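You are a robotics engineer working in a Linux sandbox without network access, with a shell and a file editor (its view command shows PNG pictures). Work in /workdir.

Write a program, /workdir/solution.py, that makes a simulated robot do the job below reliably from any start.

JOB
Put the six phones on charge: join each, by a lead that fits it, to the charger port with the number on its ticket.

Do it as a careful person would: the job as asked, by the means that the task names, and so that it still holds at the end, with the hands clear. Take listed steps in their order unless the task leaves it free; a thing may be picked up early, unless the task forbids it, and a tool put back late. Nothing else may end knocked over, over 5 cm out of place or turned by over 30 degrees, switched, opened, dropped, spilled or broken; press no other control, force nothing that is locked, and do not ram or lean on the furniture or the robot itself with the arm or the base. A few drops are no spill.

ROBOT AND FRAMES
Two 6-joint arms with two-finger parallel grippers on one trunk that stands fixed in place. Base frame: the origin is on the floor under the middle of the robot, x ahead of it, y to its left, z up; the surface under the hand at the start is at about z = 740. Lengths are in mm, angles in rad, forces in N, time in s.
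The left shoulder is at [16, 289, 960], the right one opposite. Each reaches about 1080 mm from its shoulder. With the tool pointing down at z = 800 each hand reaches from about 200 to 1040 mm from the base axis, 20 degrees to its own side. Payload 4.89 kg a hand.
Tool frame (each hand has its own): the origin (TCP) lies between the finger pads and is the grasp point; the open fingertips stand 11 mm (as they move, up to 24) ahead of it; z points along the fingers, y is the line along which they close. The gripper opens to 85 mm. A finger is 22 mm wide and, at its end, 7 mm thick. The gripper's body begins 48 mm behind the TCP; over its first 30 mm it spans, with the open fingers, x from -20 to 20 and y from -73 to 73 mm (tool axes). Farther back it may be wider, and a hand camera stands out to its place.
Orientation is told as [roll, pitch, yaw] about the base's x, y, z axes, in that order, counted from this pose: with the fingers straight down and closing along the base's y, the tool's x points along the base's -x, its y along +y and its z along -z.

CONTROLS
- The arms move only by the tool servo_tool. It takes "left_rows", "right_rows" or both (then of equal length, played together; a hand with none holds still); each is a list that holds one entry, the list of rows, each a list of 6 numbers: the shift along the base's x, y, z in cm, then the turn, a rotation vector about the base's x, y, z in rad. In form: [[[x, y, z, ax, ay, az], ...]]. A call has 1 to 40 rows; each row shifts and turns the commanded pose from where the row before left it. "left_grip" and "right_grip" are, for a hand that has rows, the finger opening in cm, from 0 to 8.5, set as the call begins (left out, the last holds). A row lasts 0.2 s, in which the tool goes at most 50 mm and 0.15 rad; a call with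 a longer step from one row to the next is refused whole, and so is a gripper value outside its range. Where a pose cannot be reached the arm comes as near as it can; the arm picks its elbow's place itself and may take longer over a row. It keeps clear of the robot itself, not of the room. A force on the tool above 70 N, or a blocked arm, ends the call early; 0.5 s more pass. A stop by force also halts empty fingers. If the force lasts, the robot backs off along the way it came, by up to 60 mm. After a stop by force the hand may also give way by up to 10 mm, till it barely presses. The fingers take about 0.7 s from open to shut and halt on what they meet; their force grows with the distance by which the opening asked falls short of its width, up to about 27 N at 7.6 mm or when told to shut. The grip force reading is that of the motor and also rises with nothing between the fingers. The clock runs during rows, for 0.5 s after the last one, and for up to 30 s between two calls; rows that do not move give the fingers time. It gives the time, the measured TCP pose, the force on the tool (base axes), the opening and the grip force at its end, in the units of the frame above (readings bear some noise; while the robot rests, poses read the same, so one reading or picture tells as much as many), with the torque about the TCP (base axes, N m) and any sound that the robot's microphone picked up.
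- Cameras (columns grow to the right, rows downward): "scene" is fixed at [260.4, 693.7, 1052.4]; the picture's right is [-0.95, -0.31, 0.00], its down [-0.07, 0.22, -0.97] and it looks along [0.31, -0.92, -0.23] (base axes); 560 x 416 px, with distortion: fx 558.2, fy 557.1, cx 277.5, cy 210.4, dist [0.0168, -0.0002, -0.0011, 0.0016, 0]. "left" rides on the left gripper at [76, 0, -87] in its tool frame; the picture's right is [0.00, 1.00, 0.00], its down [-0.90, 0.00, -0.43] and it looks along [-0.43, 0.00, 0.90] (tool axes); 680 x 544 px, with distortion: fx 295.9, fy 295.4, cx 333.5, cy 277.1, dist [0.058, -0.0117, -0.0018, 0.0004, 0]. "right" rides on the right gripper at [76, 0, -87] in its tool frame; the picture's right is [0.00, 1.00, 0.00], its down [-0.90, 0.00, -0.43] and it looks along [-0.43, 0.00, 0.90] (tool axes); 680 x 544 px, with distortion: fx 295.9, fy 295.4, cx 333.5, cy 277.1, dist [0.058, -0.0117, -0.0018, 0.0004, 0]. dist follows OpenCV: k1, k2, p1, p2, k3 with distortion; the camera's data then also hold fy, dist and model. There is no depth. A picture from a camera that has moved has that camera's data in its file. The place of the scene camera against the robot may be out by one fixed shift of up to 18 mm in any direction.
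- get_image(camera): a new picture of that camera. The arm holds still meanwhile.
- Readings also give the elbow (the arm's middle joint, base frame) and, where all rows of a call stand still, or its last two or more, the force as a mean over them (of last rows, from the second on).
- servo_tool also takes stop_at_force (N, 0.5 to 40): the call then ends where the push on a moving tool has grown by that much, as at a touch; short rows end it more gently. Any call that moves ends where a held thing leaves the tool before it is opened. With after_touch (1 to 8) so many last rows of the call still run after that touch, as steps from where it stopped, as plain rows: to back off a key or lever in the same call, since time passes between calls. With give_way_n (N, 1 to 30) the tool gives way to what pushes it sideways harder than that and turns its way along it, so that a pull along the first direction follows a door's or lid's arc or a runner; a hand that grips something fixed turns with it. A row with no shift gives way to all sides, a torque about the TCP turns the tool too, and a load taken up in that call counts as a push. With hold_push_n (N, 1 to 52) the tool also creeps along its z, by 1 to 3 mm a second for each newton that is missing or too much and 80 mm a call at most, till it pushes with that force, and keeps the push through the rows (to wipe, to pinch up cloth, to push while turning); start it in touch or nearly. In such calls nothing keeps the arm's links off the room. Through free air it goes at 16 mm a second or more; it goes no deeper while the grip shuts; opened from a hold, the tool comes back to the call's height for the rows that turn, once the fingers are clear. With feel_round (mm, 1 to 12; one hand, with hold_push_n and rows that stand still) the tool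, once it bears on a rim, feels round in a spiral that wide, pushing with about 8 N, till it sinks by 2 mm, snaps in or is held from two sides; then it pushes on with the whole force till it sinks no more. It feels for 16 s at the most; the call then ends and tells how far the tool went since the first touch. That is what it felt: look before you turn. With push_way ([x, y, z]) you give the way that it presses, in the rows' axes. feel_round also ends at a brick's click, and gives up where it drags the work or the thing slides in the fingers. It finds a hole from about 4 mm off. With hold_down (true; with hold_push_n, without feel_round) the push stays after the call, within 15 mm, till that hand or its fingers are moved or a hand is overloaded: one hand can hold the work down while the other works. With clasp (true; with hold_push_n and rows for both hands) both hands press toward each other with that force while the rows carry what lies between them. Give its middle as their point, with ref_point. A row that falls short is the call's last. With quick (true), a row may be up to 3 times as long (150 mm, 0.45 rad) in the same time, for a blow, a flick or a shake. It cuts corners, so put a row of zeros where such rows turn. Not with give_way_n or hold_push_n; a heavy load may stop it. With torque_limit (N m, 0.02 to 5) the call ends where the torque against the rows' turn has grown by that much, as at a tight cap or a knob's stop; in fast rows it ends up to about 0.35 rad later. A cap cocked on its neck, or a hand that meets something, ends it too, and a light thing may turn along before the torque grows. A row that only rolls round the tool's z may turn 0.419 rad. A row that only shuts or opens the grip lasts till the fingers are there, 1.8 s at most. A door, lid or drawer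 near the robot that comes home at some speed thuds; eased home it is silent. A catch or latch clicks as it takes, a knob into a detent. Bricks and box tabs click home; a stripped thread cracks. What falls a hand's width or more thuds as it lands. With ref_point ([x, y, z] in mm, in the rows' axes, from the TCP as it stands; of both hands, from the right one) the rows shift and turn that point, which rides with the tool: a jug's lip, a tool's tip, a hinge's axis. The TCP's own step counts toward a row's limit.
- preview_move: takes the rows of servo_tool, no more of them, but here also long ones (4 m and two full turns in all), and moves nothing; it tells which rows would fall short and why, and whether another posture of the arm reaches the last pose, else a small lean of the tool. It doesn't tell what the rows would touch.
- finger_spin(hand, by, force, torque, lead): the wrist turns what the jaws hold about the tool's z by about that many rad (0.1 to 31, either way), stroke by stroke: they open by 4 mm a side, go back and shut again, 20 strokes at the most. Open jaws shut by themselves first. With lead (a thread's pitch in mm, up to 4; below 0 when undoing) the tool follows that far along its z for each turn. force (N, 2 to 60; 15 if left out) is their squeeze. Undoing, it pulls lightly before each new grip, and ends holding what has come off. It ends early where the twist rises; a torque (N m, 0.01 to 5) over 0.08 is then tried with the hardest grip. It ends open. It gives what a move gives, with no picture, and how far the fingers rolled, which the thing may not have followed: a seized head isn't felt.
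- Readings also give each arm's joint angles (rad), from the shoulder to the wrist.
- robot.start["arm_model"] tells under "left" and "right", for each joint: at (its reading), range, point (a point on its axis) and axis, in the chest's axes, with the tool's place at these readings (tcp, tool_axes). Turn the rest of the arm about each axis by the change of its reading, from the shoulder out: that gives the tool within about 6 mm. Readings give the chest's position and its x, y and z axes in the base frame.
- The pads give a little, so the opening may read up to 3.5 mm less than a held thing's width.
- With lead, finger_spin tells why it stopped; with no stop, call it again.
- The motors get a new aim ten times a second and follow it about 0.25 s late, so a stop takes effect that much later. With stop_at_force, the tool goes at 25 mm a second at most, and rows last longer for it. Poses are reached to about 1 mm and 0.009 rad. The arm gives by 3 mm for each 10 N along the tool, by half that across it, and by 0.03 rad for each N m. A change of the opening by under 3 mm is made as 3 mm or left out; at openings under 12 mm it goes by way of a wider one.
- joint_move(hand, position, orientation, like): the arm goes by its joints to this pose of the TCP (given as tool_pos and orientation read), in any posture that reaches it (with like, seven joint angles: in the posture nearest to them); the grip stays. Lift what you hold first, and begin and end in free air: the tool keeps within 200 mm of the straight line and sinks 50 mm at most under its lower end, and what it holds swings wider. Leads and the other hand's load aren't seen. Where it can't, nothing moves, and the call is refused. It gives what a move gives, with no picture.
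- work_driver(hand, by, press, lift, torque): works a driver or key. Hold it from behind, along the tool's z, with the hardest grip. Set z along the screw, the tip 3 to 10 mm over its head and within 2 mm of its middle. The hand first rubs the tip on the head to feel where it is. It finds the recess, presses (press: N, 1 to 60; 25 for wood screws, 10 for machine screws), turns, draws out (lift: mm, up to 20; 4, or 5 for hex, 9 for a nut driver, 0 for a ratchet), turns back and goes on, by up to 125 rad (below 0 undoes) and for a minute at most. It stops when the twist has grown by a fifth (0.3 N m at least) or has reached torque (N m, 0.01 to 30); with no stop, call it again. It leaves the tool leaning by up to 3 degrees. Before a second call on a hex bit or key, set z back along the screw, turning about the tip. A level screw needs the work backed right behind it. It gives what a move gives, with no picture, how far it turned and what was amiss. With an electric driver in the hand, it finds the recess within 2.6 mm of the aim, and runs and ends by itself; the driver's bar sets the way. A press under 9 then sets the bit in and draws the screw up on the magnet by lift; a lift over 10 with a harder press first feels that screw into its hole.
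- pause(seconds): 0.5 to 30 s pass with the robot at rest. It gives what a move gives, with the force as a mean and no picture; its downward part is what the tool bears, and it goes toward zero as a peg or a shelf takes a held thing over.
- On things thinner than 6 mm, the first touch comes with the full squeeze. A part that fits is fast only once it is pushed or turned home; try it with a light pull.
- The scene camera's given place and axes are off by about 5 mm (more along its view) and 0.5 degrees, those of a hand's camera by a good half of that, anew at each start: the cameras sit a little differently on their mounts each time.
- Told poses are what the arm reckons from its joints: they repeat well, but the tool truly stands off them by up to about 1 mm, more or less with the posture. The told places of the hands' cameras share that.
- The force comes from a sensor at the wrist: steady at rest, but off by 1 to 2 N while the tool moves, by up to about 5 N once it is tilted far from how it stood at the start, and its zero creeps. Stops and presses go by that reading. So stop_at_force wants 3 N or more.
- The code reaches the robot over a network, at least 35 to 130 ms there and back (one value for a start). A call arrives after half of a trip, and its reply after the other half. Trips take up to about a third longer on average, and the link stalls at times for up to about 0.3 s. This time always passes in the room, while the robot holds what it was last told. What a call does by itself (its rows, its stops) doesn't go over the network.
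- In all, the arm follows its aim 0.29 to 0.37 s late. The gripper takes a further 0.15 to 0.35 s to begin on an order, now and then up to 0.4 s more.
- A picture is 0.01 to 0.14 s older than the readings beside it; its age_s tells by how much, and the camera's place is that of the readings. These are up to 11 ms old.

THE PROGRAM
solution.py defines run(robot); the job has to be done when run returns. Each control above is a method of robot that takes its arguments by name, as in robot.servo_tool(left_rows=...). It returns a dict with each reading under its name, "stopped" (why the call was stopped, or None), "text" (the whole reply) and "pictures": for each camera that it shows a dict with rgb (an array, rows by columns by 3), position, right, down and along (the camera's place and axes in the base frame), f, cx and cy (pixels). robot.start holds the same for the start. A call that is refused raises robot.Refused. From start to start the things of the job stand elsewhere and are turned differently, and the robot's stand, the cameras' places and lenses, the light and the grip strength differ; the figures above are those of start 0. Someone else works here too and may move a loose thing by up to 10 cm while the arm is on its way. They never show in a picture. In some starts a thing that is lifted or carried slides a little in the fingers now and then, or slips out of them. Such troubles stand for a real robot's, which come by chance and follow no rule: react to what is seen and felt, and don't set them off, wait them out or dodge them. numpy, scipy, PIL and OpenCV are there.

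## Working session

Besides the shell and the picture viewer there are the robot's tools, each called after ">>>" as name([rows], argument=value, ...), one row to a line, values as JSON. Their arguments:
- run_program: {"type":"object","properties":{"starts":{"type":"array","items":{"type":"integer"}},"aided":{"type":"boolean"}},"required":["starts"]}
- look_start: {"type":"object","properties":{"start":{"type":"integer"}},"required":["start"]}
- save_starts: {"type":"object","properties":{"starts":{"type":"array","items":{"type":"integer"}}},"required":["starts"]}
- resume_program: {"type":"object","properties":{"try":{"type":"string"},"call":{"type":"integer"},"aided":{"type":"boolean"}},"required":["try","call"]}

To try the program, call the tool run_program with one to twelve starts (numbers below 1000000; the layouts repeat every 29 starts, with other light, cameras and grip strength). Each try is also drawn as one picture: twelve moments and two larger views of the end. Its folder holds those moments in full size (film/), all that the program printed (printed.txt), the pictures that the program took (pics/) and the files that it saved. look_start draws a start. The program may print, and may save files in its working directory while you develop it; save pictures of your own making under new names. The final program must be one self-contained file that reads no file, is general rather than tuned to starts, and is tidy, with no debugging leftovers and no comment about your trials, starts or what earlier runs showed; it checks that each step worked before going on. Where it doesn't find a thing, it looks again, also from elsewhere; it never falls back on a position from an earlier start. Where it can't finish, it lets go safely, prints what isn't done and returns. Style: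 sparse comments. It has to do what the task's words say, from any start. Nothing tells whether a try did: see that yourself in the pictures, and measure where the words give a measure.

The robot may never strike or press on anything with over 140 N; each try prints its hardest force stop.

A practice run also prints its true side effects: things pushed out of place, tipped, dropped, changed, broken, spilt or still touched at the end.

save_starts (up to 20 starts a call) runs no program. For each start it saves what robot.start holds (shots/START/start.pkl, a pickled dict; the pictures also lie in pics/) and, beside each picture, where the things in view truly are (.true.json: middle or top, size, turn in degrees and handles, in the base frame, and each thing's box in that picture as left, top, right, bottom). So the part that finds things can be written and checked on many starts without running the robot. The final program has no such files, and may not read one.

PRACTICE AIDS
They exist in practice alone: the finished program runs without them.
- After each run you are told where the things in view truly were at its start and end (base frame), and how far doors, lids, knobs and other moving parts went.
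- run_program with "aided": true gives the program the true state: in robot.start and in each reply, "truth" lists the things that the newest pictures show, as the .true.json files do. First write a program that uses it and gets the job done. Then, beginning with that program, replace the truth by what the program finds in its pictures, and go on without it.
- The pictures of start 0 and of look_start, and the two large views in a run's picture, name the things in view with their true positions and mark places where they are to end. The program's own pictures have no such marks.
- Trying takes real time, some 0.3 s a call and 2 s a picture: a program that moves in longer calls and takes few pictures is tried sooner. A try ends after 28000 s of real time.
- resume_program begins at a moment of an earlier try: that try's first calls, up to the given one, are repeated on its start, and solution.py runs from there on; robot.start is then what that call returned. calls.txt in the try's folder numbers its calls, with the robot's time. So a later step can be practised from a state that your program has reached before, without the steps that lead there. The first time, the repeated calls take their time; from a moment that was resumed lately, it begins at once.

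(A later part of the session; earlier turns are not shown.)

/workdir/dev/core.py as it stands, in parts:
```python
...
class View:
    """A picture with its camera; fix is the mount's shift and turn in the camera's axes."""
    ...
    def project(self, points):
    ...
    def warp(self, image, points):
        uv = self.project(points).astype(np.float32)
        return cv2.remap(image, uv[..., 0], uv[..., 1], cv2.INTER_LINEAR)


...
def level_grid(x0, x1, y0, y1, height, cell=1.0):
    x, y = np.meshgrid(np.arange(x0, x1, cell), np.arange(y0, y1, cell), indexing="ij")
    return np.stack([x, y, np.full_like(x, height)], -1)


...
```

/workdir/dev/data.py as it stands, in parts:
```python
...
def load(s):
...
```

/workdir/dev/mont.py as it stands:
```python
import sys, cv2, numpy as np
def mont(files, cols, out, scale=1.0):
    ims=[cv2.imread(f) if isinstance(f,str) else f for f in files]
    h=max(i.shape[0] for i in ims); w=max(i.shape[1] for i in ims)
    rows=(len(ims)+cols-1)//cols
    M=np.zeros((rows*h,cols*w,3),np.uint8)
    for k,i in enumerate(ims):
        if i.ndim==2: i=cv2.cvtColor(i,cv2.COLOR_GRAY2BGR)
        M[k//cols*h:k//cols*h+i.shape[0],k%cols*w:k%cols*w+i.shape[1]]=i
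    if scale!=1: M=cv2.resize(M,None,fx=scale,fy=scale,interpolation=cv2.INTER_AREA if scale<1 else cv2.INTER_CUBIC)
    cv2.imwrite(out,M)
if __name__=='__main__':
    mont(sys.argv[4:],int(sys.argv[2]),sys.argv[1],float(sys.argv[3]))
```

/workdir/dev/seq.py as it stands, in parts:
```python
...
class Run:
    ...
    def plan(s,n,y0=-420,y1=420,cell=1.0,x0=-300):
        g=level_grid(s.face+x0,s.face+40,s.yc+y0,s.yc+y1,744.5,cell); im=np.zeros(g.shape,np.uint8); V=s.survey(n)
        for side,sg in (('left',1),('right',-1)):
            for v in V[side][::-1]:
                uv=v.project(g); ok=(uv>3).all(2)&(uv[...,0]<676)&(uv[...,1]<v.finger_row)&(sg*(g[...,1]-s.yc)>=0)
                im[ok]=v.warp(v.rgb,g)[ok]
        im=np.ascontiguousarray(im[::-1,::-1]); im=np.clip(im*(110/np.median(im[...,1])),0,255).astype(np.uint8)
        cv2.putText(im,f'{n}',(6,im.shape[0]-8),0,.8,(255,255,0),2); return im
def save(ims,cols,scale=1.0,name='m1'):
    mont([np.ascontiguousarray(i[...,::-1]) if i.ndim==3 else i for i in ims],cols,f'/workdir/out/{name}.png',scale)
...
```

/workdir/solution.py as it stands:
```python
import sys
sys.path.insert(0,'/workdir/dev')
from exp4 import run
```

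>>> run_program(starts=[25,54,83,112,141,170,199,228,257,286,315,344], aided=true)

```text
start 25: the program ran to its end; ended at 406 s after 269 calls; force stops 0; side effects: none; picture: runs/034_start25/film.png
truly, at the start (base frame, mm): white charging lead middle [748.0, 171.0, 742.0]; wide plug middle [850.0, 185.0, 744.0], turned -67.0 degrees; small flat plug middle [829.0, 233.0, 744.0], turned -67.0 degrees; black charging lead middle [708.0, 66.0, 743.0]; wide plug middle [809.0, 47.0, 745.0], turned -87.0 degrees; round pin plug middle [809.0, 97.0, 744.0], turned -85.0 degrees; white charging lead middle [750.0, 12.0, 743.0]; wide plug middle [827.0, -57.0, 744.0], turned -116.0 degrees; small flat plug middle [849.0, -9.0, 744.0], turned -117.0 degrees; white charging lead middle [706.0, -170.0, 742.0]; wide plug middle [798.0, -126.0, 744.0], turned -80.0 degrees; small flat plug middle [807.0, -178.0, 744.0], turned -80.0 degrees; black charging lead middle [736.0, -263.0, 742.0]; wide plug middle [834.0, -232.0, 744.0], turned -87.0 degrees; round pin plug middle [838.0, -284.0, 744.0], turned -87.0 degrees; white charging lead middle [626.0, -415.0, 742.0]
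truly, at the end (base frame, mm): white charging lead middle [748.0, 171.0, 742.0]; wide plug middle [850.0, 185.0, 744.0], turned -67.0 degrees; small flat plug middle [829.0, 233.0, 744.0], turned -67.0 degrees; black charging lead middle [787.0, 36.0, 762.0]; wide plug middle [865.0, -85.0, 772.0], turned -90.0 degrees; round pin plug middle [868.0, 160.0, 772.0], turned -90.0 degrees; white charging lead middle [767.0, 33.0, 755.0]; wide plug middle [865.0, 5.0, 772.0], turned -90.0 degrees; small flat plug middle [863.0, 78.0, 772.0], turned -90.0 degrees; white charging lead middle [706.0, -170.0, 742.0]; wide plug middle [798.0, -126.0, 744.0], turned -80.0 degrees; small flat plug middle [807.0, -178.0, 744.0], turned -80.0 degrees; black charging lead middle [736.0, -263.0, 742.0]; wide plug middle [834.0, -232.0, 744.0], turned -87.0 degrees; round pin plug middle [838.0, -284.0, 744.0], turned -87.0 degrees; white charging lead middle [626.0, -415.0, 742.0]
variant 1 ['p10', 'p11', 'p41', 'p40']
p10 p11 p41 p41 p41 p40 ! p40 p40 p40 pops 0 [(np.int64(4), 'black', 'black'), (np.int64(1), 'white', 'white')]

start 54: the program ran to its end; ended at 305 s after 191 calls; force stops 0; side effects: none; picture: runs/034_start54/film.png
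truly, at the start (base frame, mm): white charging lead middle [748.0, 171.0, 742.0]; wide plug middle [850.0, 185.0, 744.0], turned -67.0 degrees; small flat plug middle [829.0, 233.0, 744.0], turned -67.0 degrees; black charging lead middle [708.0, 66.0, 743.0]; wide plug middle [809.0, 47.0, 745.0], turned -87.0 degrees; round pin plug middle [809.0, 97.0, 744.0], turned -85.0 degrees; white charging lead middle [750.0, 12.0, 743.0]; wide plug middle [827.0, -57.0, 744.0], turned -116.0 degrees; small flat plug middle [849.0, -9.0, 744.0], turned -117.0 degrees; white charging lead middle [706.0, -170.0, 742.0]; wide plug middle [798.0, -126.0, 744.0], turned -80.0 degrees; small flat plug middle [807.0, -178.0, 744.0], turned -80.0 degrees; black charging lead middle [736.0, -263.0, 742.0]; wide plug middle [834.0, -232.0, 744.0], turned -87.0 degrees; round pin plug middle [838.0, -284.0, 744.0], turned -87.0 degrees; white charging lead middle [626.0, -415.0, 742.0]
truly, at the end (base frame, mm): white charging lead middle [748.0, 171.0, 742.0]; wide plug middle [850.0, 185.0, 744.0], turned -67.0 degrees; small flat plug middle [829.0, 233.0, 744.0], turned -67.0 degrees; black charging lead middle [786.0, 40.0, 763.0]; wide plug middle [865.0, -85.0, 772.0], turned -90.0 degrees; round pin plug middle [867.0, 159.0, 772.0], turned -89.0 degrees; white charging lead middle [767.0, 40.0, 756.0]; wide plug middle [865.0, 5.0, 772.0], turned -90.0 degrees; small flat plug middle [864.0, 77.0, 772.0], turned -90.0 degrees; white charging lead middle [706.0, -170.0, 742.0]; wide plug middle [798.0, -126.0, 744.0], turned -80.0 degrees; small flat plug middle [807.0, -178.0, 744.0], turned -80.0 degrees; black charging lead middle [736.0, -263.0, 742.0]; wide plug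 middle [834.0, -232.0, 744.0], turned -87.0 degrees; round pin plug middle [838.0, -284.0, 744.0], turned -87.0 degrees; white charging lead middle [626.0, -415.0, 742.0]
variant 0 ['t41', 'p10', 'p11', 'p40', 'p41']
t41 p10 p11 p40 p40 p41 pops 0 [(np.int64(4), 'black', 'black'), (np.int64(1), 'white', 'white')]

start 83: the program ran to its end; ended at 255 s after 167 calls; force stops 0; side effects: none; picture: runs/034_start83/film.png
truly, at the start (base frame, mm): white charging lead middle [748.0, 171.0, 742.0]; wide plug middle [850.0, 185.0, 744.0], turned -67.0 degrees; small flat plug middle [829.0, 233.0, 744.0], turned -67.0 degrees; black charging lead middle [708.0, 66.0, 743.0]; wide plug middle [809.0, 47.0, 745.0], turned -87.0 degrees; round pin plug middle [809.0, 97.0, 744.0], turned -85.0 degrees; white charging lead middle [750.0, 12.0, 743.0]; wide plug middle [827.0, -57.0, 744.0], turned -116.0 degrees; small flat plug middle [849.0, -9.0, 744.0], turned -117.0 degrees; white charging lead middle [706.0, -170.0, 742.0]; wide plug middle [798.0, -126.0, 744.0], turned -80.0 degrees; small flat plug middle [807.0, -178.0, 744.0], turned -80.0 degrees; black charging lead middle [736.0, -263.0, 742.0]; wide plug middle [834.0, -232.0, 744.0], turned -87.0 degrees; round pin plug middle [838.0, -284.0, 744.0], turned -87.0 degrees; white charging lead middle [626.0, -415.0, 742.0]
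truly, at the end (base frame, mm): white charging lead middle [748.0, 171.0, 742.0]; wide plug middle [850.0, 185.0, 744.0], turned -67.0 degrees; small flat plug middle [829.0, 233.0, 744.0], turned -67.0 degrees; black charging lead middle [786.0, 40.0, 762.0]; wide plug middle [865.0, -85.0, 771.0], turned -90.0 degrees; round pin plug middle [868.0, 159.0, 772.0], turned -89.0 degrees; white charging lead middle [767.0, 44.0, 756.0]; wide plug middle [865.0, 5.0, 772.0], turned -90.0 degrees; small flat plug middle [864.0, 77.0, 772.0], turned -90.0 degrees; white charging lead middle [706.0, -170.0, 742.0]; wide plug middle [798.0, -126.0, 744.0], turned -80.0 degrees; small flat plug middle [807.0, -178.0, 744.0], turned -80.0 degrees; black charging lead middle [736.0, -263.0, 742.0]; wide plug middle [834.0, -232.0, 744.0], turned -87.0 degrees; round pin plug middle [838.0, -284.0, 744.0], turned -87.0 degrees; white charging lead middle [626.0, -415.0, 742.0]
variant 0 ['t41', 'p10', 'p11', 'p40', 'p41']
t41 p10 p11 p40 p41 pops 0 [(np.int64(4), 'black', 'black'), (np.int64(1), 'white', 'white')]

start 112: the program ran to its end; ended at 431 s after 282 calls; force stops 0; side effects: none; picture: runs/034_start112/film.png
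truly, at the start (base frame, mm): white charging lead middle [748.0, 171.0, 742.0]; wide plug middle [850.0, 186.0, 744.0], turned -67.0 degrees; small flat plug middle [829.0, 233.0, 744.0], turned -67.0 degrees; black charging lead middle [708.0, 66.0, 743.0]; wide plug middle [809.0, 47.0, 745.0], turned -87.0 degrees; round pin plug middle [808.0, 97.0, 744.0], turned -85.0 degrees; white charging lead middle [750.0, 12.0, 743.0]; wide plug middle [827.0, -56.0, 744.0], turned -116.0 degrees; small flat plug middle [849.0, -9.0, 744.0], turned -117.0 degrees; white charging lead middle [706.0, -170.0, 742.0]; wide plug middle [798.0, -126.0, 744.0], turned -80.0 degrees; small flat plug middle [807.0, -178.0, 744.0], turned -80.0 degrees; black charging lead middle [736.0, -263.0, 742.0]; wide plug middle [834.0, -232.0, 744.0], turned -87.0 degrees; round pin plug middle [839.0, -284.0, 744.0], turned -87.0 degrees; white charging lead middle [627.0, -414.0, 742.0]
truly, at the end (base frame, mm): white charging lead middle [739.0, 196.0, 742.0]; wide plug middle [844.0, 192.0, 744.0], turned -88.0 degrees; small flat plug middle [829.0, 234.0, 744.0], turned -76.0 degrees; black charging lead middle [787.0, 37.0, 761.0]; wide plug middle [865.0, -85.0, 772.0], turned -90.0 degrees; round pin plug middle [868.0, 159.0, 772.0], turned -89.0 degrees; white charging lead middle [767.0, 39.0, 756.0]; wide plug middle [865.0, 5.0, 772.0], turned -90.0 degrees; small flat plug middle [863.0, 79.0, 772.0], turned -90.0 degrees; white charging lead middle [706.0, -170.0, 742.0]; wide plug middle [798.0, -126.0, 744.0], turned -80.0 degrees; small flat plug middle [807.0, -178.0, 744.0], turned -80.0 degrees; black charging lead middle [736.0, -263.0, 742.0]; wide plug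 middle [834.0, -232.0, 744.0], turned -87.0 degrees; round pin plug middle [839.0, -284.0, 744.0], turned -87.0 degrees; white charging lead middle [627.0, -414.0, 742.0]
variant 2 ['p11', 'p10', 'p40', 'p41']
p11 p10 ! p10 p10 p40 p40 p40 p41 p41 pops 0 [(np.int64(4), 'black', 'black'), (np.int64(1), 'white', 'white')]

start 141: the program ran to its end; ended at 357 s after 240 calls; force stops 0; side effects: none; picture: runs/034_start141/film.png
truly, at the start (base frame, mm): white charging lead middle [748.0, 171.0, 742.0]; wide plug middle [850.0, 185.0, 744.0], turned -67.0 degrees; small flat plug middle [829.0, 233.0, 744.0], turned -67.0 degrees; black charging lead middle [708.0, 66.0, 743.0]; wide plug middle [809.0, 47.0, 745.0], turned -87.0 degrees; round pin plug middle [809.0, 97.0, 744.0], turned -85.0 degrees; white charging lead middle [750.0, 12.0, 743.0]; wide plug middle [827.0, -57.0, 744.0], turned -116.0 degrees; small flat plug middle [849.0, -9.0, 744.0], turned -117.0 degrees; white charging lead middle [706.0, -170.0, 742.0]; wide plug middle [798.0, -126.0, 744.0], turned -80.0 degrees; small flat plug middle [807.0, -178.0, 744.0], turned -80.0 degrees; black charging lead middle [736.0, -263.0, 742.0]; wide plug middle [834.0, -232.0, 744.0], turned -87.0 degrees; round pin plug middle [838.0, -284.0, 744.0], turned -87.0 degrees; white charging lead middle [626.0, -415.0, 742.0]
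truly, at the end (base frame, mm): white charging lead middle [748.0, 171.0, 742.0]; wide plug middle [850.0, 185.0, 744.0], turned -67.0 degrees; small flat plug middle [829.0, 233.0, 744.0], turned -67.0 degrees; black charging lead middle [783.0, 51.0, 757.0]; wide plug middle [861.0, -77.0, 771.0], turned -114.0 degrees; round pin plug middle [867.0, 159.0, 772.0], turned -88.0 degrees; white charging lead middle [768.0, 30.0, 756.0]; wide plug middle [865.0, 5.0, 771.0], turned -90.0 degrees; small flat plug middle [863.0, 77.0, 772.0], turned -90.0 degrees; white charging lead middle [706.0, -170.0, 742.0]; wide plug middle [798.0, -126.0, 744.0], turned -80.0 degrees; small flat plug middle [807.0, -178.0, 744.0], turned -80.0 degrees; black charging lead middle [736.0, -263.0, 742.0]; wide plug middle [834.0, -232.0, 744.0], turned -87.0 degrees; round pin plug middle [838.0, -284.0, 744.0], turned -87.0 degrees; white charging lead middle [626.0, -415.0, 742.0]
variant 4 ['p41', 'p40', 'p11', 'p10']
p41 p40 p11 ! p11 p11 p10 p10 p10 pops 0 [(np.int64(4), 'black', 'black'), (np.int64(1), 'white', 'white')]

start 170: the program ran to its end; ended at 258 s after 168 calls; force stops 0; side effects: none; picture: runs/034_start170/film.png
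truly, at the start (base frame, mm): white charging lead middle [748.0, 171.0, 742.0]; wide plug middle [850.0, 185.0, 744.0], turned -67.0 degrees; small flat plug middle [829.0, 233.0, 744.0], turned -67.0 degrees; black charging lead middle [708.0, 66.0, 743.0]; wide plug middle [809.0, 47.0, 745.0], turned -87.0 degrees; round pin plug middle [809.0, 97.0, 744.0], turned -85.0 degrees; white charging lead middle [750.0, 12.0, 743.0]; wide plug middle [827.0, -57.0, 744.0], turned -116.0 degrees; small flat plug middle [849.0, -9.0, 744.0], turned -117.0 degrees; white charging lead middle [706.0, -170.0, 742.0]; wide plug middle [798.0, -126.0, 744.0], turned -80.0 degrees; small flat plug middle [807.0, -178.0, 744.0], turned -80.0 degrees; black charging lead middle [736.0, -263.0, 742.0]; wide plug middle [834.0, -232.0, 744.0], turned -87.0 degrees; round pin plug middle [838.0, -284.0, 744.0], turned -87.0 degrees; white charging lead middle [626.0, -415.0, 742.0]
truly, at the end (base frame, mm): white charging lead middle [748.0, 171.0, 742.0]; wide plug middle [850.0, 185.0, 744.0], turned -67.0 degrees; small flat plug middle [829.0, 233.0, 744.0], turned -67.0 degrees; black charging lead middle [786.0, 41.0, 762.0]; wide plug middle [865.0, -85.0, 772.0], turned -90.0 degrees; round pin plug middle [866.0, 159.0, 772.0], turned -89.0 degrees; white charging lead middle [767.0, 39.0, 755.0]; wide plug middle [865.0, 5.0, 772.0], turned -90.0 degrees; small flat plug middle [863.0, 79.0, 772.0], turned -90.0 degrees; white charging lead middle [706.0, -170.0, 742.0]; wide plug middle [798.0, -126.0, 744.0], turned -80.0 degrees; small flat plug middle [807.0, -178.0, 744.0], turned -80.0 degrees; black charging lead middle [736.0, -263.0, 742.0]; wide plug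 middle [834.0, -232.0, 744.0], turned -87.0 degrees; round pin plug middle [838.0, -284.0, 744.0], turned -87.0 degrees; white charging lead middle [626.0, -415.0, 742.0]
variant 5 ['p10', 'p11', 't41', 'p40', 'p41']
p10 p11 t41 p40 p41 pops 0 [(np.int64(4), 'black', 'black'), (np.int64(1), 'white', 'white')]

start 199: the program ran to its end; ended at 332 s after 225 calls; force stops 0; side effects: none; picture: runs/034_start199/film.png
truly, at the start (base frame, mm): white charging lead middle [748.0, 171.0, 742.0]; wide plug middle [850.0, 186.0, 744.0], turned -67.0 degrees; small flat plug middle [829.0, 233.0, 744.0], turned -67.0 degrees; black charging lead middle [708.0, 66.0, 743.0]; wide plug middle [809.0, 47.0, 745.0], turned -87.0 degrees; round pin plug middle [808.0, 97.0, 744.0], turned -85.0 degrees; white charging lead middle [750.0, 12.0, 743.0]; wide plug middle [827.0, -56.0, 744.0], turned -116.0 degrees; small flat plug middle [849.0, -9.0, 744.0], turned -117.0 degrees; white charging lead middle [706.0, -170.0, 742.0]; wide plug middle [798.0, -126.0, 744.0], turned -80.0 degrees; small flat plug middle [807.0, -178.0, 744.0], turned -80.0 degrees; black charging lead middle [736.0, -263.0, 742.0]; wide plug middle [834.0, -232.0, 744.0], turned -87.0 degrees; round pin plug middle [839.0, -284.0, 744.0], turned -87.0 degrees; white charging lead middle [627.0, -414.0, 742.0]
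truly, at the end (base frame, mm): white charging lead middle [748.0, 171.0, 742.0]; wide plug middle [850.0, 186.0, 744.0], turned -67.0 degrees; small flat plug middle [829.0, 233.0, 744.0], turned -67.0 degrees; black charging lead middle [743.0, 54.0, 752.0]; wide plug middle [710.0, -117.0, 747.0], turned -173.0 degrees; round pin plug middle [867.0, 159.0, 772.0], turned -89.0 degrees; white charging lead middle [718.0, 40.0, 750.0]; wide plug middle [725.0, -75.0, 744.0], turned -108.0 degrees; small flat plug middle [863.0, 78.0, 772.0], turned -90.0 degrees; white charging lead middle [706.0, -170.0, 742.0]; wide plug middle [798.0, -126.0, 744.0], turned -79.0 degrees; small flat plug middle [807.0, -178.0, 744.0], turned -80.0 degrees; black charging lead middle [736.0, -263.0, 742.0]; wide plug middle [834.0, -232.0, 744.0], turned -87.0 degrees; round pin plug middle [839.0, -284.0, 744.0], turned -87.0 degrees; white charging lead middle [627.0, -414.0, 742.0]
variant 4 ['p41', 'p40', 'p11', 'p10']
p41 p40 p11 ! p11 p11 p11 p10 pops 0 [(np.int64(4), 'black', None), (np.int64(1), 'white', None)]

start 228: the program ran to its end; ended at 468 s after 304 calls; force stops 0; side effects: none; picture: runs/034_start228/film.png
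truly, at the start (base frame, mm): white charging lead middle [748.0, 171.0, 742.0]; wide plug middle [850.0, 185.0, 744.0], turned -67.0 degrees; small flat plug middle [829.0, 233.0, 744.0], turned -67.0 degrees; black charging lead middle [708.0, 66.0, 743.0]; wide plug middle [809.0, 47.0, 745.0], turned -87.0 degrees; round pin plug middle [809.0, 97.0, 744.0], turned -85.0 degrees; white charging lead middle [750.0, 12.0, 743.0]; wide plug middle [827.0, -57.0, 744.0], turned -116.0 degrees; small flat plug middle [849.0, -9.0, 744.0], turned -117.0 degrees; white charging lead middle [706.0, -170.0, 742.0]; wide plug middle [798.0, -126.0, 744.0], turned -80.0 degrees; small flat plug middle [807.0, -178.0, 744.0], turned -80.0 degrees; black charging lead middle [736.0, -263.0, 742.0]; wide plug middle [834.0, -232.0, 744.0], turned -87.0 degrees; round pin plug middle [838.0, -284.0, 744.0], turned -87.0 degrees; white charging lead middle [626.0, -415.0, 742.0]
truly, at the end (base frame, mm): white charging lead middle [739.0, 195.0, 742.0]; wide plug middle [844.0, 193.0, 744.0], turned -87.0 degrees; small flat plug middle [829.0, 234.0, 744.0], turned -76.0 degrees; black charging lead middle [786.0, 38.0, 761.0]; wide plug middle [865.0, -85.0, 772.0], turned -90.0 degrees; round pin plug middle [867.0, 160.0, 772.0], turned -89.0 degrees; white charging lead middle [767.0, 40.0, 756.0]; wide plug middle [865.0, 5.0, 772.0], turned -90.0 degrees; small flat plug middle [863.0, 78.0, 772.0], turned -90.0 degrees; white charging lead middle [706.0, -170.0, 742.0]; wide plug middle [798.0, -126.0, 744.0], turned -80.0 degrees; small flat plug middle [807.0, -178.0, 744.0], turned -80.0 degrees; black charging lead middle [736.0, -263.0, 742.0]; wide plug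 middle [834.0, -232.0, 744.0], turned -87.0 degrees; round pin plug middle [838.0, -284.0, 744.0], turned -87.0 degrees; white charging lead middle [626.0, -415.0, 742.0]
variant 2 ['p11', 'p10', 'p40', 'p41']
p11 p10 ! p10 p10 p40 p40 ! p40 p40 p41 p41 pops 0 [(np.int64(4), 'black', 'black'), (np.int64(1), 'white', 'white')]

start 257: the program ran to its end; ended at 252 s after 167 calls; force stops 0; side effects: none; picture: runs/034_start257/film.png
truly, at the start (base frame, mm): white charging lead middle [748.0, 171.0, 742.0]; wide plug middle [850.0, 185.0, 744.0], turned -67.0 degrees; small flat plug middle [829.0, 233.0, 744.0], turned -67.0 degrees; black charging lead middle [708.0, 66.0, 743.0]; wide plug middle [809.0, 47.0, 745.0], turned -87.0 degrees; round pin plug middle [809.0, 97.0, 744.0], turned -85.0 degrees; white charging lead middle [750.0, 12.0, 743.0]; wide plug middle [827.0, -57.0, 744.0], turned -116.0 degrees; small flat plug middle [849.0, -9.0, 744.0], turned -117.0 degrees; white charging lead middle [706.0, -170.0, 742.0]; wide plug middle [798.0, -126.0, 744.0], turned -80.0 degrees; small flat plug middle [807.0, -178.0, 744.0], turned -80.0 degrees; black charging lead middle [736.0, -263.0, 742.0]; wide plug middle [834.0, -232.0, 744.0], turned -87.0 degrees; round pin plug middle [838.0, -284.0, 744.0], turned -87.0 degrees; white charging lead middle [626.0, -415.0, 742.0]
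truly, at the end (base frame, mm): white charging lead middle [748.0, 170.0, 742.0]; wide plug middle [850.0, 185.0, 744.0], turned -67.0 degrees; small flat plug middle [829.0, 233.0, 744.0], turned -67.0 degrees; black charging lead middle [787.0, 41.0, 761.0]; wide plug middle [865.0, -85.0, 771.0], turned -90.0 degrees; round pin plug middle [868.0, 159.0, 772.0], turned -89.0 degrees; white charging lead middle [767.0, 39.0, 754.0]; wide plug middle [865.0, 5.0, 772.0], turned -90.0 degrees; small flat plug middle [863.0, 78.0, 772.0], turned -90.0 degrees; white charging lead middle [706.0, -170.0, 742.0]; wide plug middle [798.0, -126.0, 744.0], turned -80.0 degrees; small flat plug middle [807.0, -178.0, 744.0], turned -80.0 degrees; black charging lead middle [736.0, -263.0, 742.0]; wide plug middle [834.0, -232.0, 744.0], turned -87.0 degrees; round pin plug middle [838.0, -284.0, 744.0], turned -87.0 degrees; white charging lead middle [626.0, -415.0, 742.0]
variant 5 ['p10', 'p11', 't41', 'p40', 'p41']
p10 p11 t41 p40 p41 pops 0 [(np.int64(4), 'black', 'black'), (np.int64(1), 'white', 'white')]

start 286: the program ran to its end; ended at 269 s after 186 calls; force stops 0; side effects: none; picture: runs/034_start286/film.png
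truly, at the start (base frame, mm): white charging lead middle [748.0, 171.0, 742.0]; wide plug middle [850.0, 185.0, 744.0], turned -67.0 degrees; small flat plug middle [829.0, 233.0, 744.0], turned -67.0 degrees; black charging lead middle [708.0, 66.0, 743.0]; wide plug middle [809.0, 47.0, 745.0], turned -87.0 degrees; round pin plug middle [809.0, 97.0, 744.0], turned -85.0 degrees; white charging lead middle [750.0, 12.0, 743.0]; wide plug middle [827.0, -57.0, 744.0], turned -116.0 degrees; small flat plug middle [849.0, -9.0, 744.0], turned -117.0 degrees; white charging lead middle [706.0, -170.0, 742.0]; wide plug middle [798.0, -126.0, 744.0], turned -80.0 degrees; small flat plug middle [807.0, -178.0, 744.0], turned -80.0 degrees; black charging lead middle [736.0, -263.0, 742.0]; wide plug middle [834.0, -232.0, 744.0], turned -87.0 degrees; round pin plug middle [838.0, -284.0, 744.0], turned -87.0 degrees; white charging lead middle [626.0, -415.0, 742.0]
truly, at the end (base frame, mm): white charging lead middle [748.0, 171.0, 742.0]; wide plug middle [850.0, 185.0, 744.0], turned -67.0 degrees; small flat plug middle [829.0, 233.0, 744.0], turned -67.0 degrees; black charging lead middle [768.0, 67.0, 754.0]; wide plug middle [838.0, -61.0, 747.0], turned -125.0 degrees; round pin plug middle [868.0, 159.0, 772.0], turned -88.0 degrees; white charging lead middle [768.0, 36.0, 756.0]; wide plug middle [865.0, 5.0, 772.0], turned -90.0 degrees; small flat plug middle [863.0, 78.0, 772.0], turned -90.0 degrees; white charging lead middle [706.0, -170.0, 742.0]; wide plug middle [798.0, -126.0, 744.0], turned -80.0 degrees; small flat plug middle [807.0, -178.0, 744.0], turned -80.0 degrees; black charging lead middle [736.0, -263.0, 742.0]; wide plug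 middle [834.0, -232.0, 744.0], turned -87.0 degrees; round pin plug middle [838.0, -284.0, 744.0], turned -87.0 degrees; white charging lead middle [626.0, -415.0, 742.0]
variant 3 ['p11', 'p41', 'p40', 'p10']
p11 p41 p40 p10 p10 pops 0 [(np.int64(4), 'black', None), (np.int64(1), 'white', 'white')]

start 315: the program ran to its end; ended at 409 s after 262 calls; force stops 0; side effects: none; picture: runs/034_start315/film.png
truly, at the start (base frame, mm): white charging lead middle [748.0, 171.0, 742.0]; wide plug middle [850.0, 185.0, 744.0], turned -67.0 degrees; small flat plug middle [829.0, 233.0, 744.0], turned -67.0 degrees; black charging lead middle [708.0, 66.0, 743.0]; wide plug middle [809.0, 47.0, 745.0], turned -87.0 degrees; round pin plug middle [809.0, 97.0, 744.0], turned -85.0 degrees; white charging lead middle [750.0, 12.0, 743.0]; wide plug middle [827.0, -57.0, 744.0], turned -116.0 degrees; small flat plug middle [849.0, -9.0, 744.0], turned -117.0 degrees; white charging lead middle [706.0, -170.0, 742.0]; wide plug middle [798.0, -126.0, 744.0], turned -80.0 degrees; small flat plug middle [807.0, -178.0, 744.0], turned -80.0 degrees; black charging lead middle [736.0, -263.0, 742.0]; wide plug middle [834.0, -232.0, 744.0], turned -87.0 degrees; round pin plug middle [838.0, -284.0, 744.0], turned -87.0 degrees; white charging lead middle [626.0, -415.0, 742.0]
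truly, at the end (base frame, mm): white charging lead middle [748.0, 171.0, 742.0]; wide plug middle [850.0, 185.0, 744.0], turned -67.0 degrees; small flat plug middle [829.0, 233.0, 744.0], turned -67.0 degrees; black charging lead middle [790.0, 32.0, 761.0]; wide plug middle [865.0, -85.0, 772.0], turned -90.0 degrees; round pin plug middle [868.0, 160.0, 772.0], turned -90.0 degrees; white charging lead middle [721.0, 67.0, 748.0]; wide plug middle [706.0, -54.0, 744.0], turned -164.0 degrees; small flat plug middle [862.0, 77.0, 772.0], turned -90.0 degrees; white charging lead middle [708.0, -180.0, 742.0]; wide plug middle [799.0, -128.0, 744.0], turned -70.0 degrees; small flat plug middle [807.0, -178.0, 744.0], turned -79.0 degrees; black charging lead middle [736.0, -263.0, 742.0]; wide plug middle [834.0, -232.0, 744.0], turned -87.0 degrees; round pin plug middle [838.0, -284.0, 744.0], turned -87.0 degrees; white charging lead middle [626.0, -415.0, 742.0]
variant 1 ['p10', 'p11', 'p41', 'p40']
p10 p11 p41 p41 p41 p40 p40 p40 pops 0 [(np.int64(4), 'black', 'black'), (np.int64(1), 'white', None)]

start 344: the program ran to its end; ended at 352 s after 237 calls; force stops 0; side effects: none; picture: runs/034_start344/film.png
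truly, at the start (base frame, mm): white charging lead middle [748.0, 171.0, 742.0]; wide plug middle [850.0, 186.0, 744.0], turned -67.0 degrees; small flat plug middle [829.0, 233.0, 744.0], turned -67.0 degrees; black charging lead middle [708.0, 66.0, 743.0]; wide plug middle [809.0, 47.0, 745.0], turned -87.0 degrees; round pin plug middle [808.0, 97.0, 744.0], turned -85.0 degrees; white charging lead middle [750.0, 12.0, 743.0]; wide plug middle [827.0, -56.0, 744.0], turned -116.0 degrees; small flat plug middle [849.0, -9.0, 744.0], turned -117.0 degrees; white charging lead middle [706.0, -170.0, 742.0]; wide plug middle [798.0, -126.0, 744.0], turned -80.0 degrees; small flat plug middle [807.0, -178.0, 744.0], turned -80.0 degrees; black charging lead middle [736.0, -263.0, 742.0]; wide plug middle [834.0, -232.0, 744.0], turned -87.0 degrees; round pin plug middle [839.0, -284.0, 744.0], turned -87.0 degrees; white charging lead middle [627.0, -414.0, 742.0]
truly, at the end (base frame, mm): white charging lead middle [748.0, 171.0, 742.0]; wide plug middle [850.0, 186.0, 744.0], turned -67.0 degrees; small flat plug middle [829.0, 233.0, 744.0], turned -67.0 degrees; black charging lead middle [737.0, 106.0, 752.0]; wide plug middle [760.0, -30.0, 746.0], turned -144.0 degrees; round pin plug middle [867.0, 159.0, 772.0], turned -89.0 degrees; white charging lead middle [735.0, 28.0, 763.0]; wide plug middle [865.0, 5.0, 772.0], turned -90.0 degrees; small flat plug middle [657.0, 84.0, 747.0], turned -89.0 degrees; white charging lead middle [706.0, -170.0, 742.0]; wide plug middle [798.0, -126.0, 744.0], turned -80.0 degrees; small flat plug middle [807.0, -178.0, 744.0], turned -80.0 degrees; black charging lead middle [736.0, -263.0, 742.0]; wide plug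 middle [834.0, -232.0, 744.0], turned -87.0 degrees; round pin plug middle [839.0, -284.0, 744.0], turned -87.0 degrees; white charging lead middle [627.0, -414.0, 742.0]
variant 3 ['p11', 'p41', 'p40', 'p10']
p11 p41 p40 p10 p10 p10 p10 pops 0 [(np.int64(4), 'black', None), (np.int64(1), None, 'white')]
```

```bash
cd /workdir/dev && cp solution_033.py /workdir/solution.py; python - <<'EOF'
from seq import *
ims=[]
for run,idx in (('034_start54',(1,2,3,4)),('034_start83',(1,2,3,4)),('034_start170',(1,2,3,4))):
    R=Run(run); print(R.states); ims+=[R.plan(R.states[i],-60,320,1.0,-420) for i in idx]
save(ims,4,0.85)
EOF
```

```text
[44, 63, 89, 114, 139, 165, 190]
[44, 63, 89, 115, 140, 166]
[44, 70, 96, 115, 141, 167]
```

View /workdir/out/m1.png

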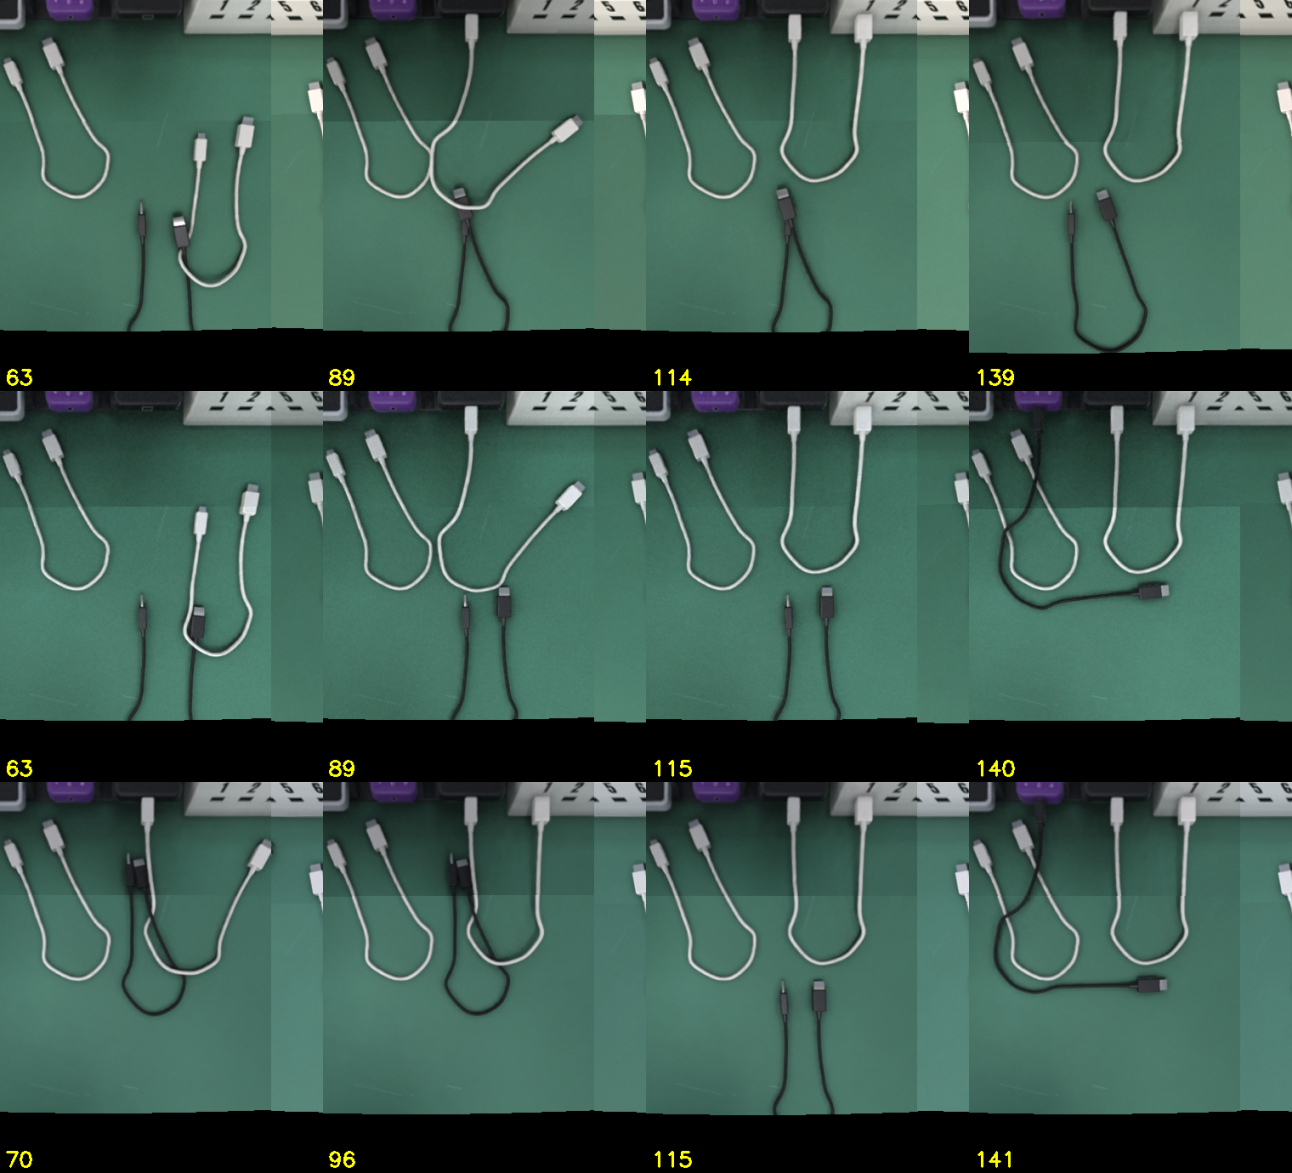

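```bash
cd /workdir/dev && python - <<'EOF'
import json,glob,cv2,numpy as np
from job import *
for run,face,yc in (('033_start995',679,-70),('033_start1011',879,-70),('033_start999',779,-120),('033_start989',829,-120)):
    for side,y in (('left',150),('right',-300)):
        f=f'/workdir/runs/{run}/pics/000_{side}'; p=json.load(open(f+'.json')); p['rgb']=cv2.imread(f+'.png')[...,::-1].copy(); v=View(p)
        g=level_grid(0,600,y,y+10,740,2.0); im=v.warp(v.rgb,g).astype(float).mean(1); uv=v.project(g)[:,0]
        ok=(uv[:,1]>2)&(uv[:,1]<540); green=(im[:,1]>1.2*im[:,0])&ok
        print(run,face,side,'seen from',g[ok][0,0,0],'green from',g[green][0,0,0])
EOF
ls /workdir/runs/033_start995/film | head -20
```

```text
033_start995 679 left seen from 422.0 green from 422.0
033_start995 679 right seen from 430.0 green from 430.0
033_start1011 879 left seen from 434.0 green from 434.0
033_start1011 879 right seen from 396.0 green from 406.0
033_start999 779 left seen from 334.0 green from 334.0
033_start999 779 right seen from 446.0 green from 446.0
033_start989 829 left seen from 356.0 green from 356.0
033_start989 829 right seen from 474.0 green from 474.0
00_0s.png
01_36s.png
02_66s.png
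03_109s.png
04_153s.png
05_193s.png
06_280s.png
07_353s.png
08_487s.png
09_673s.png
10_748s.png
11_875s.png
```

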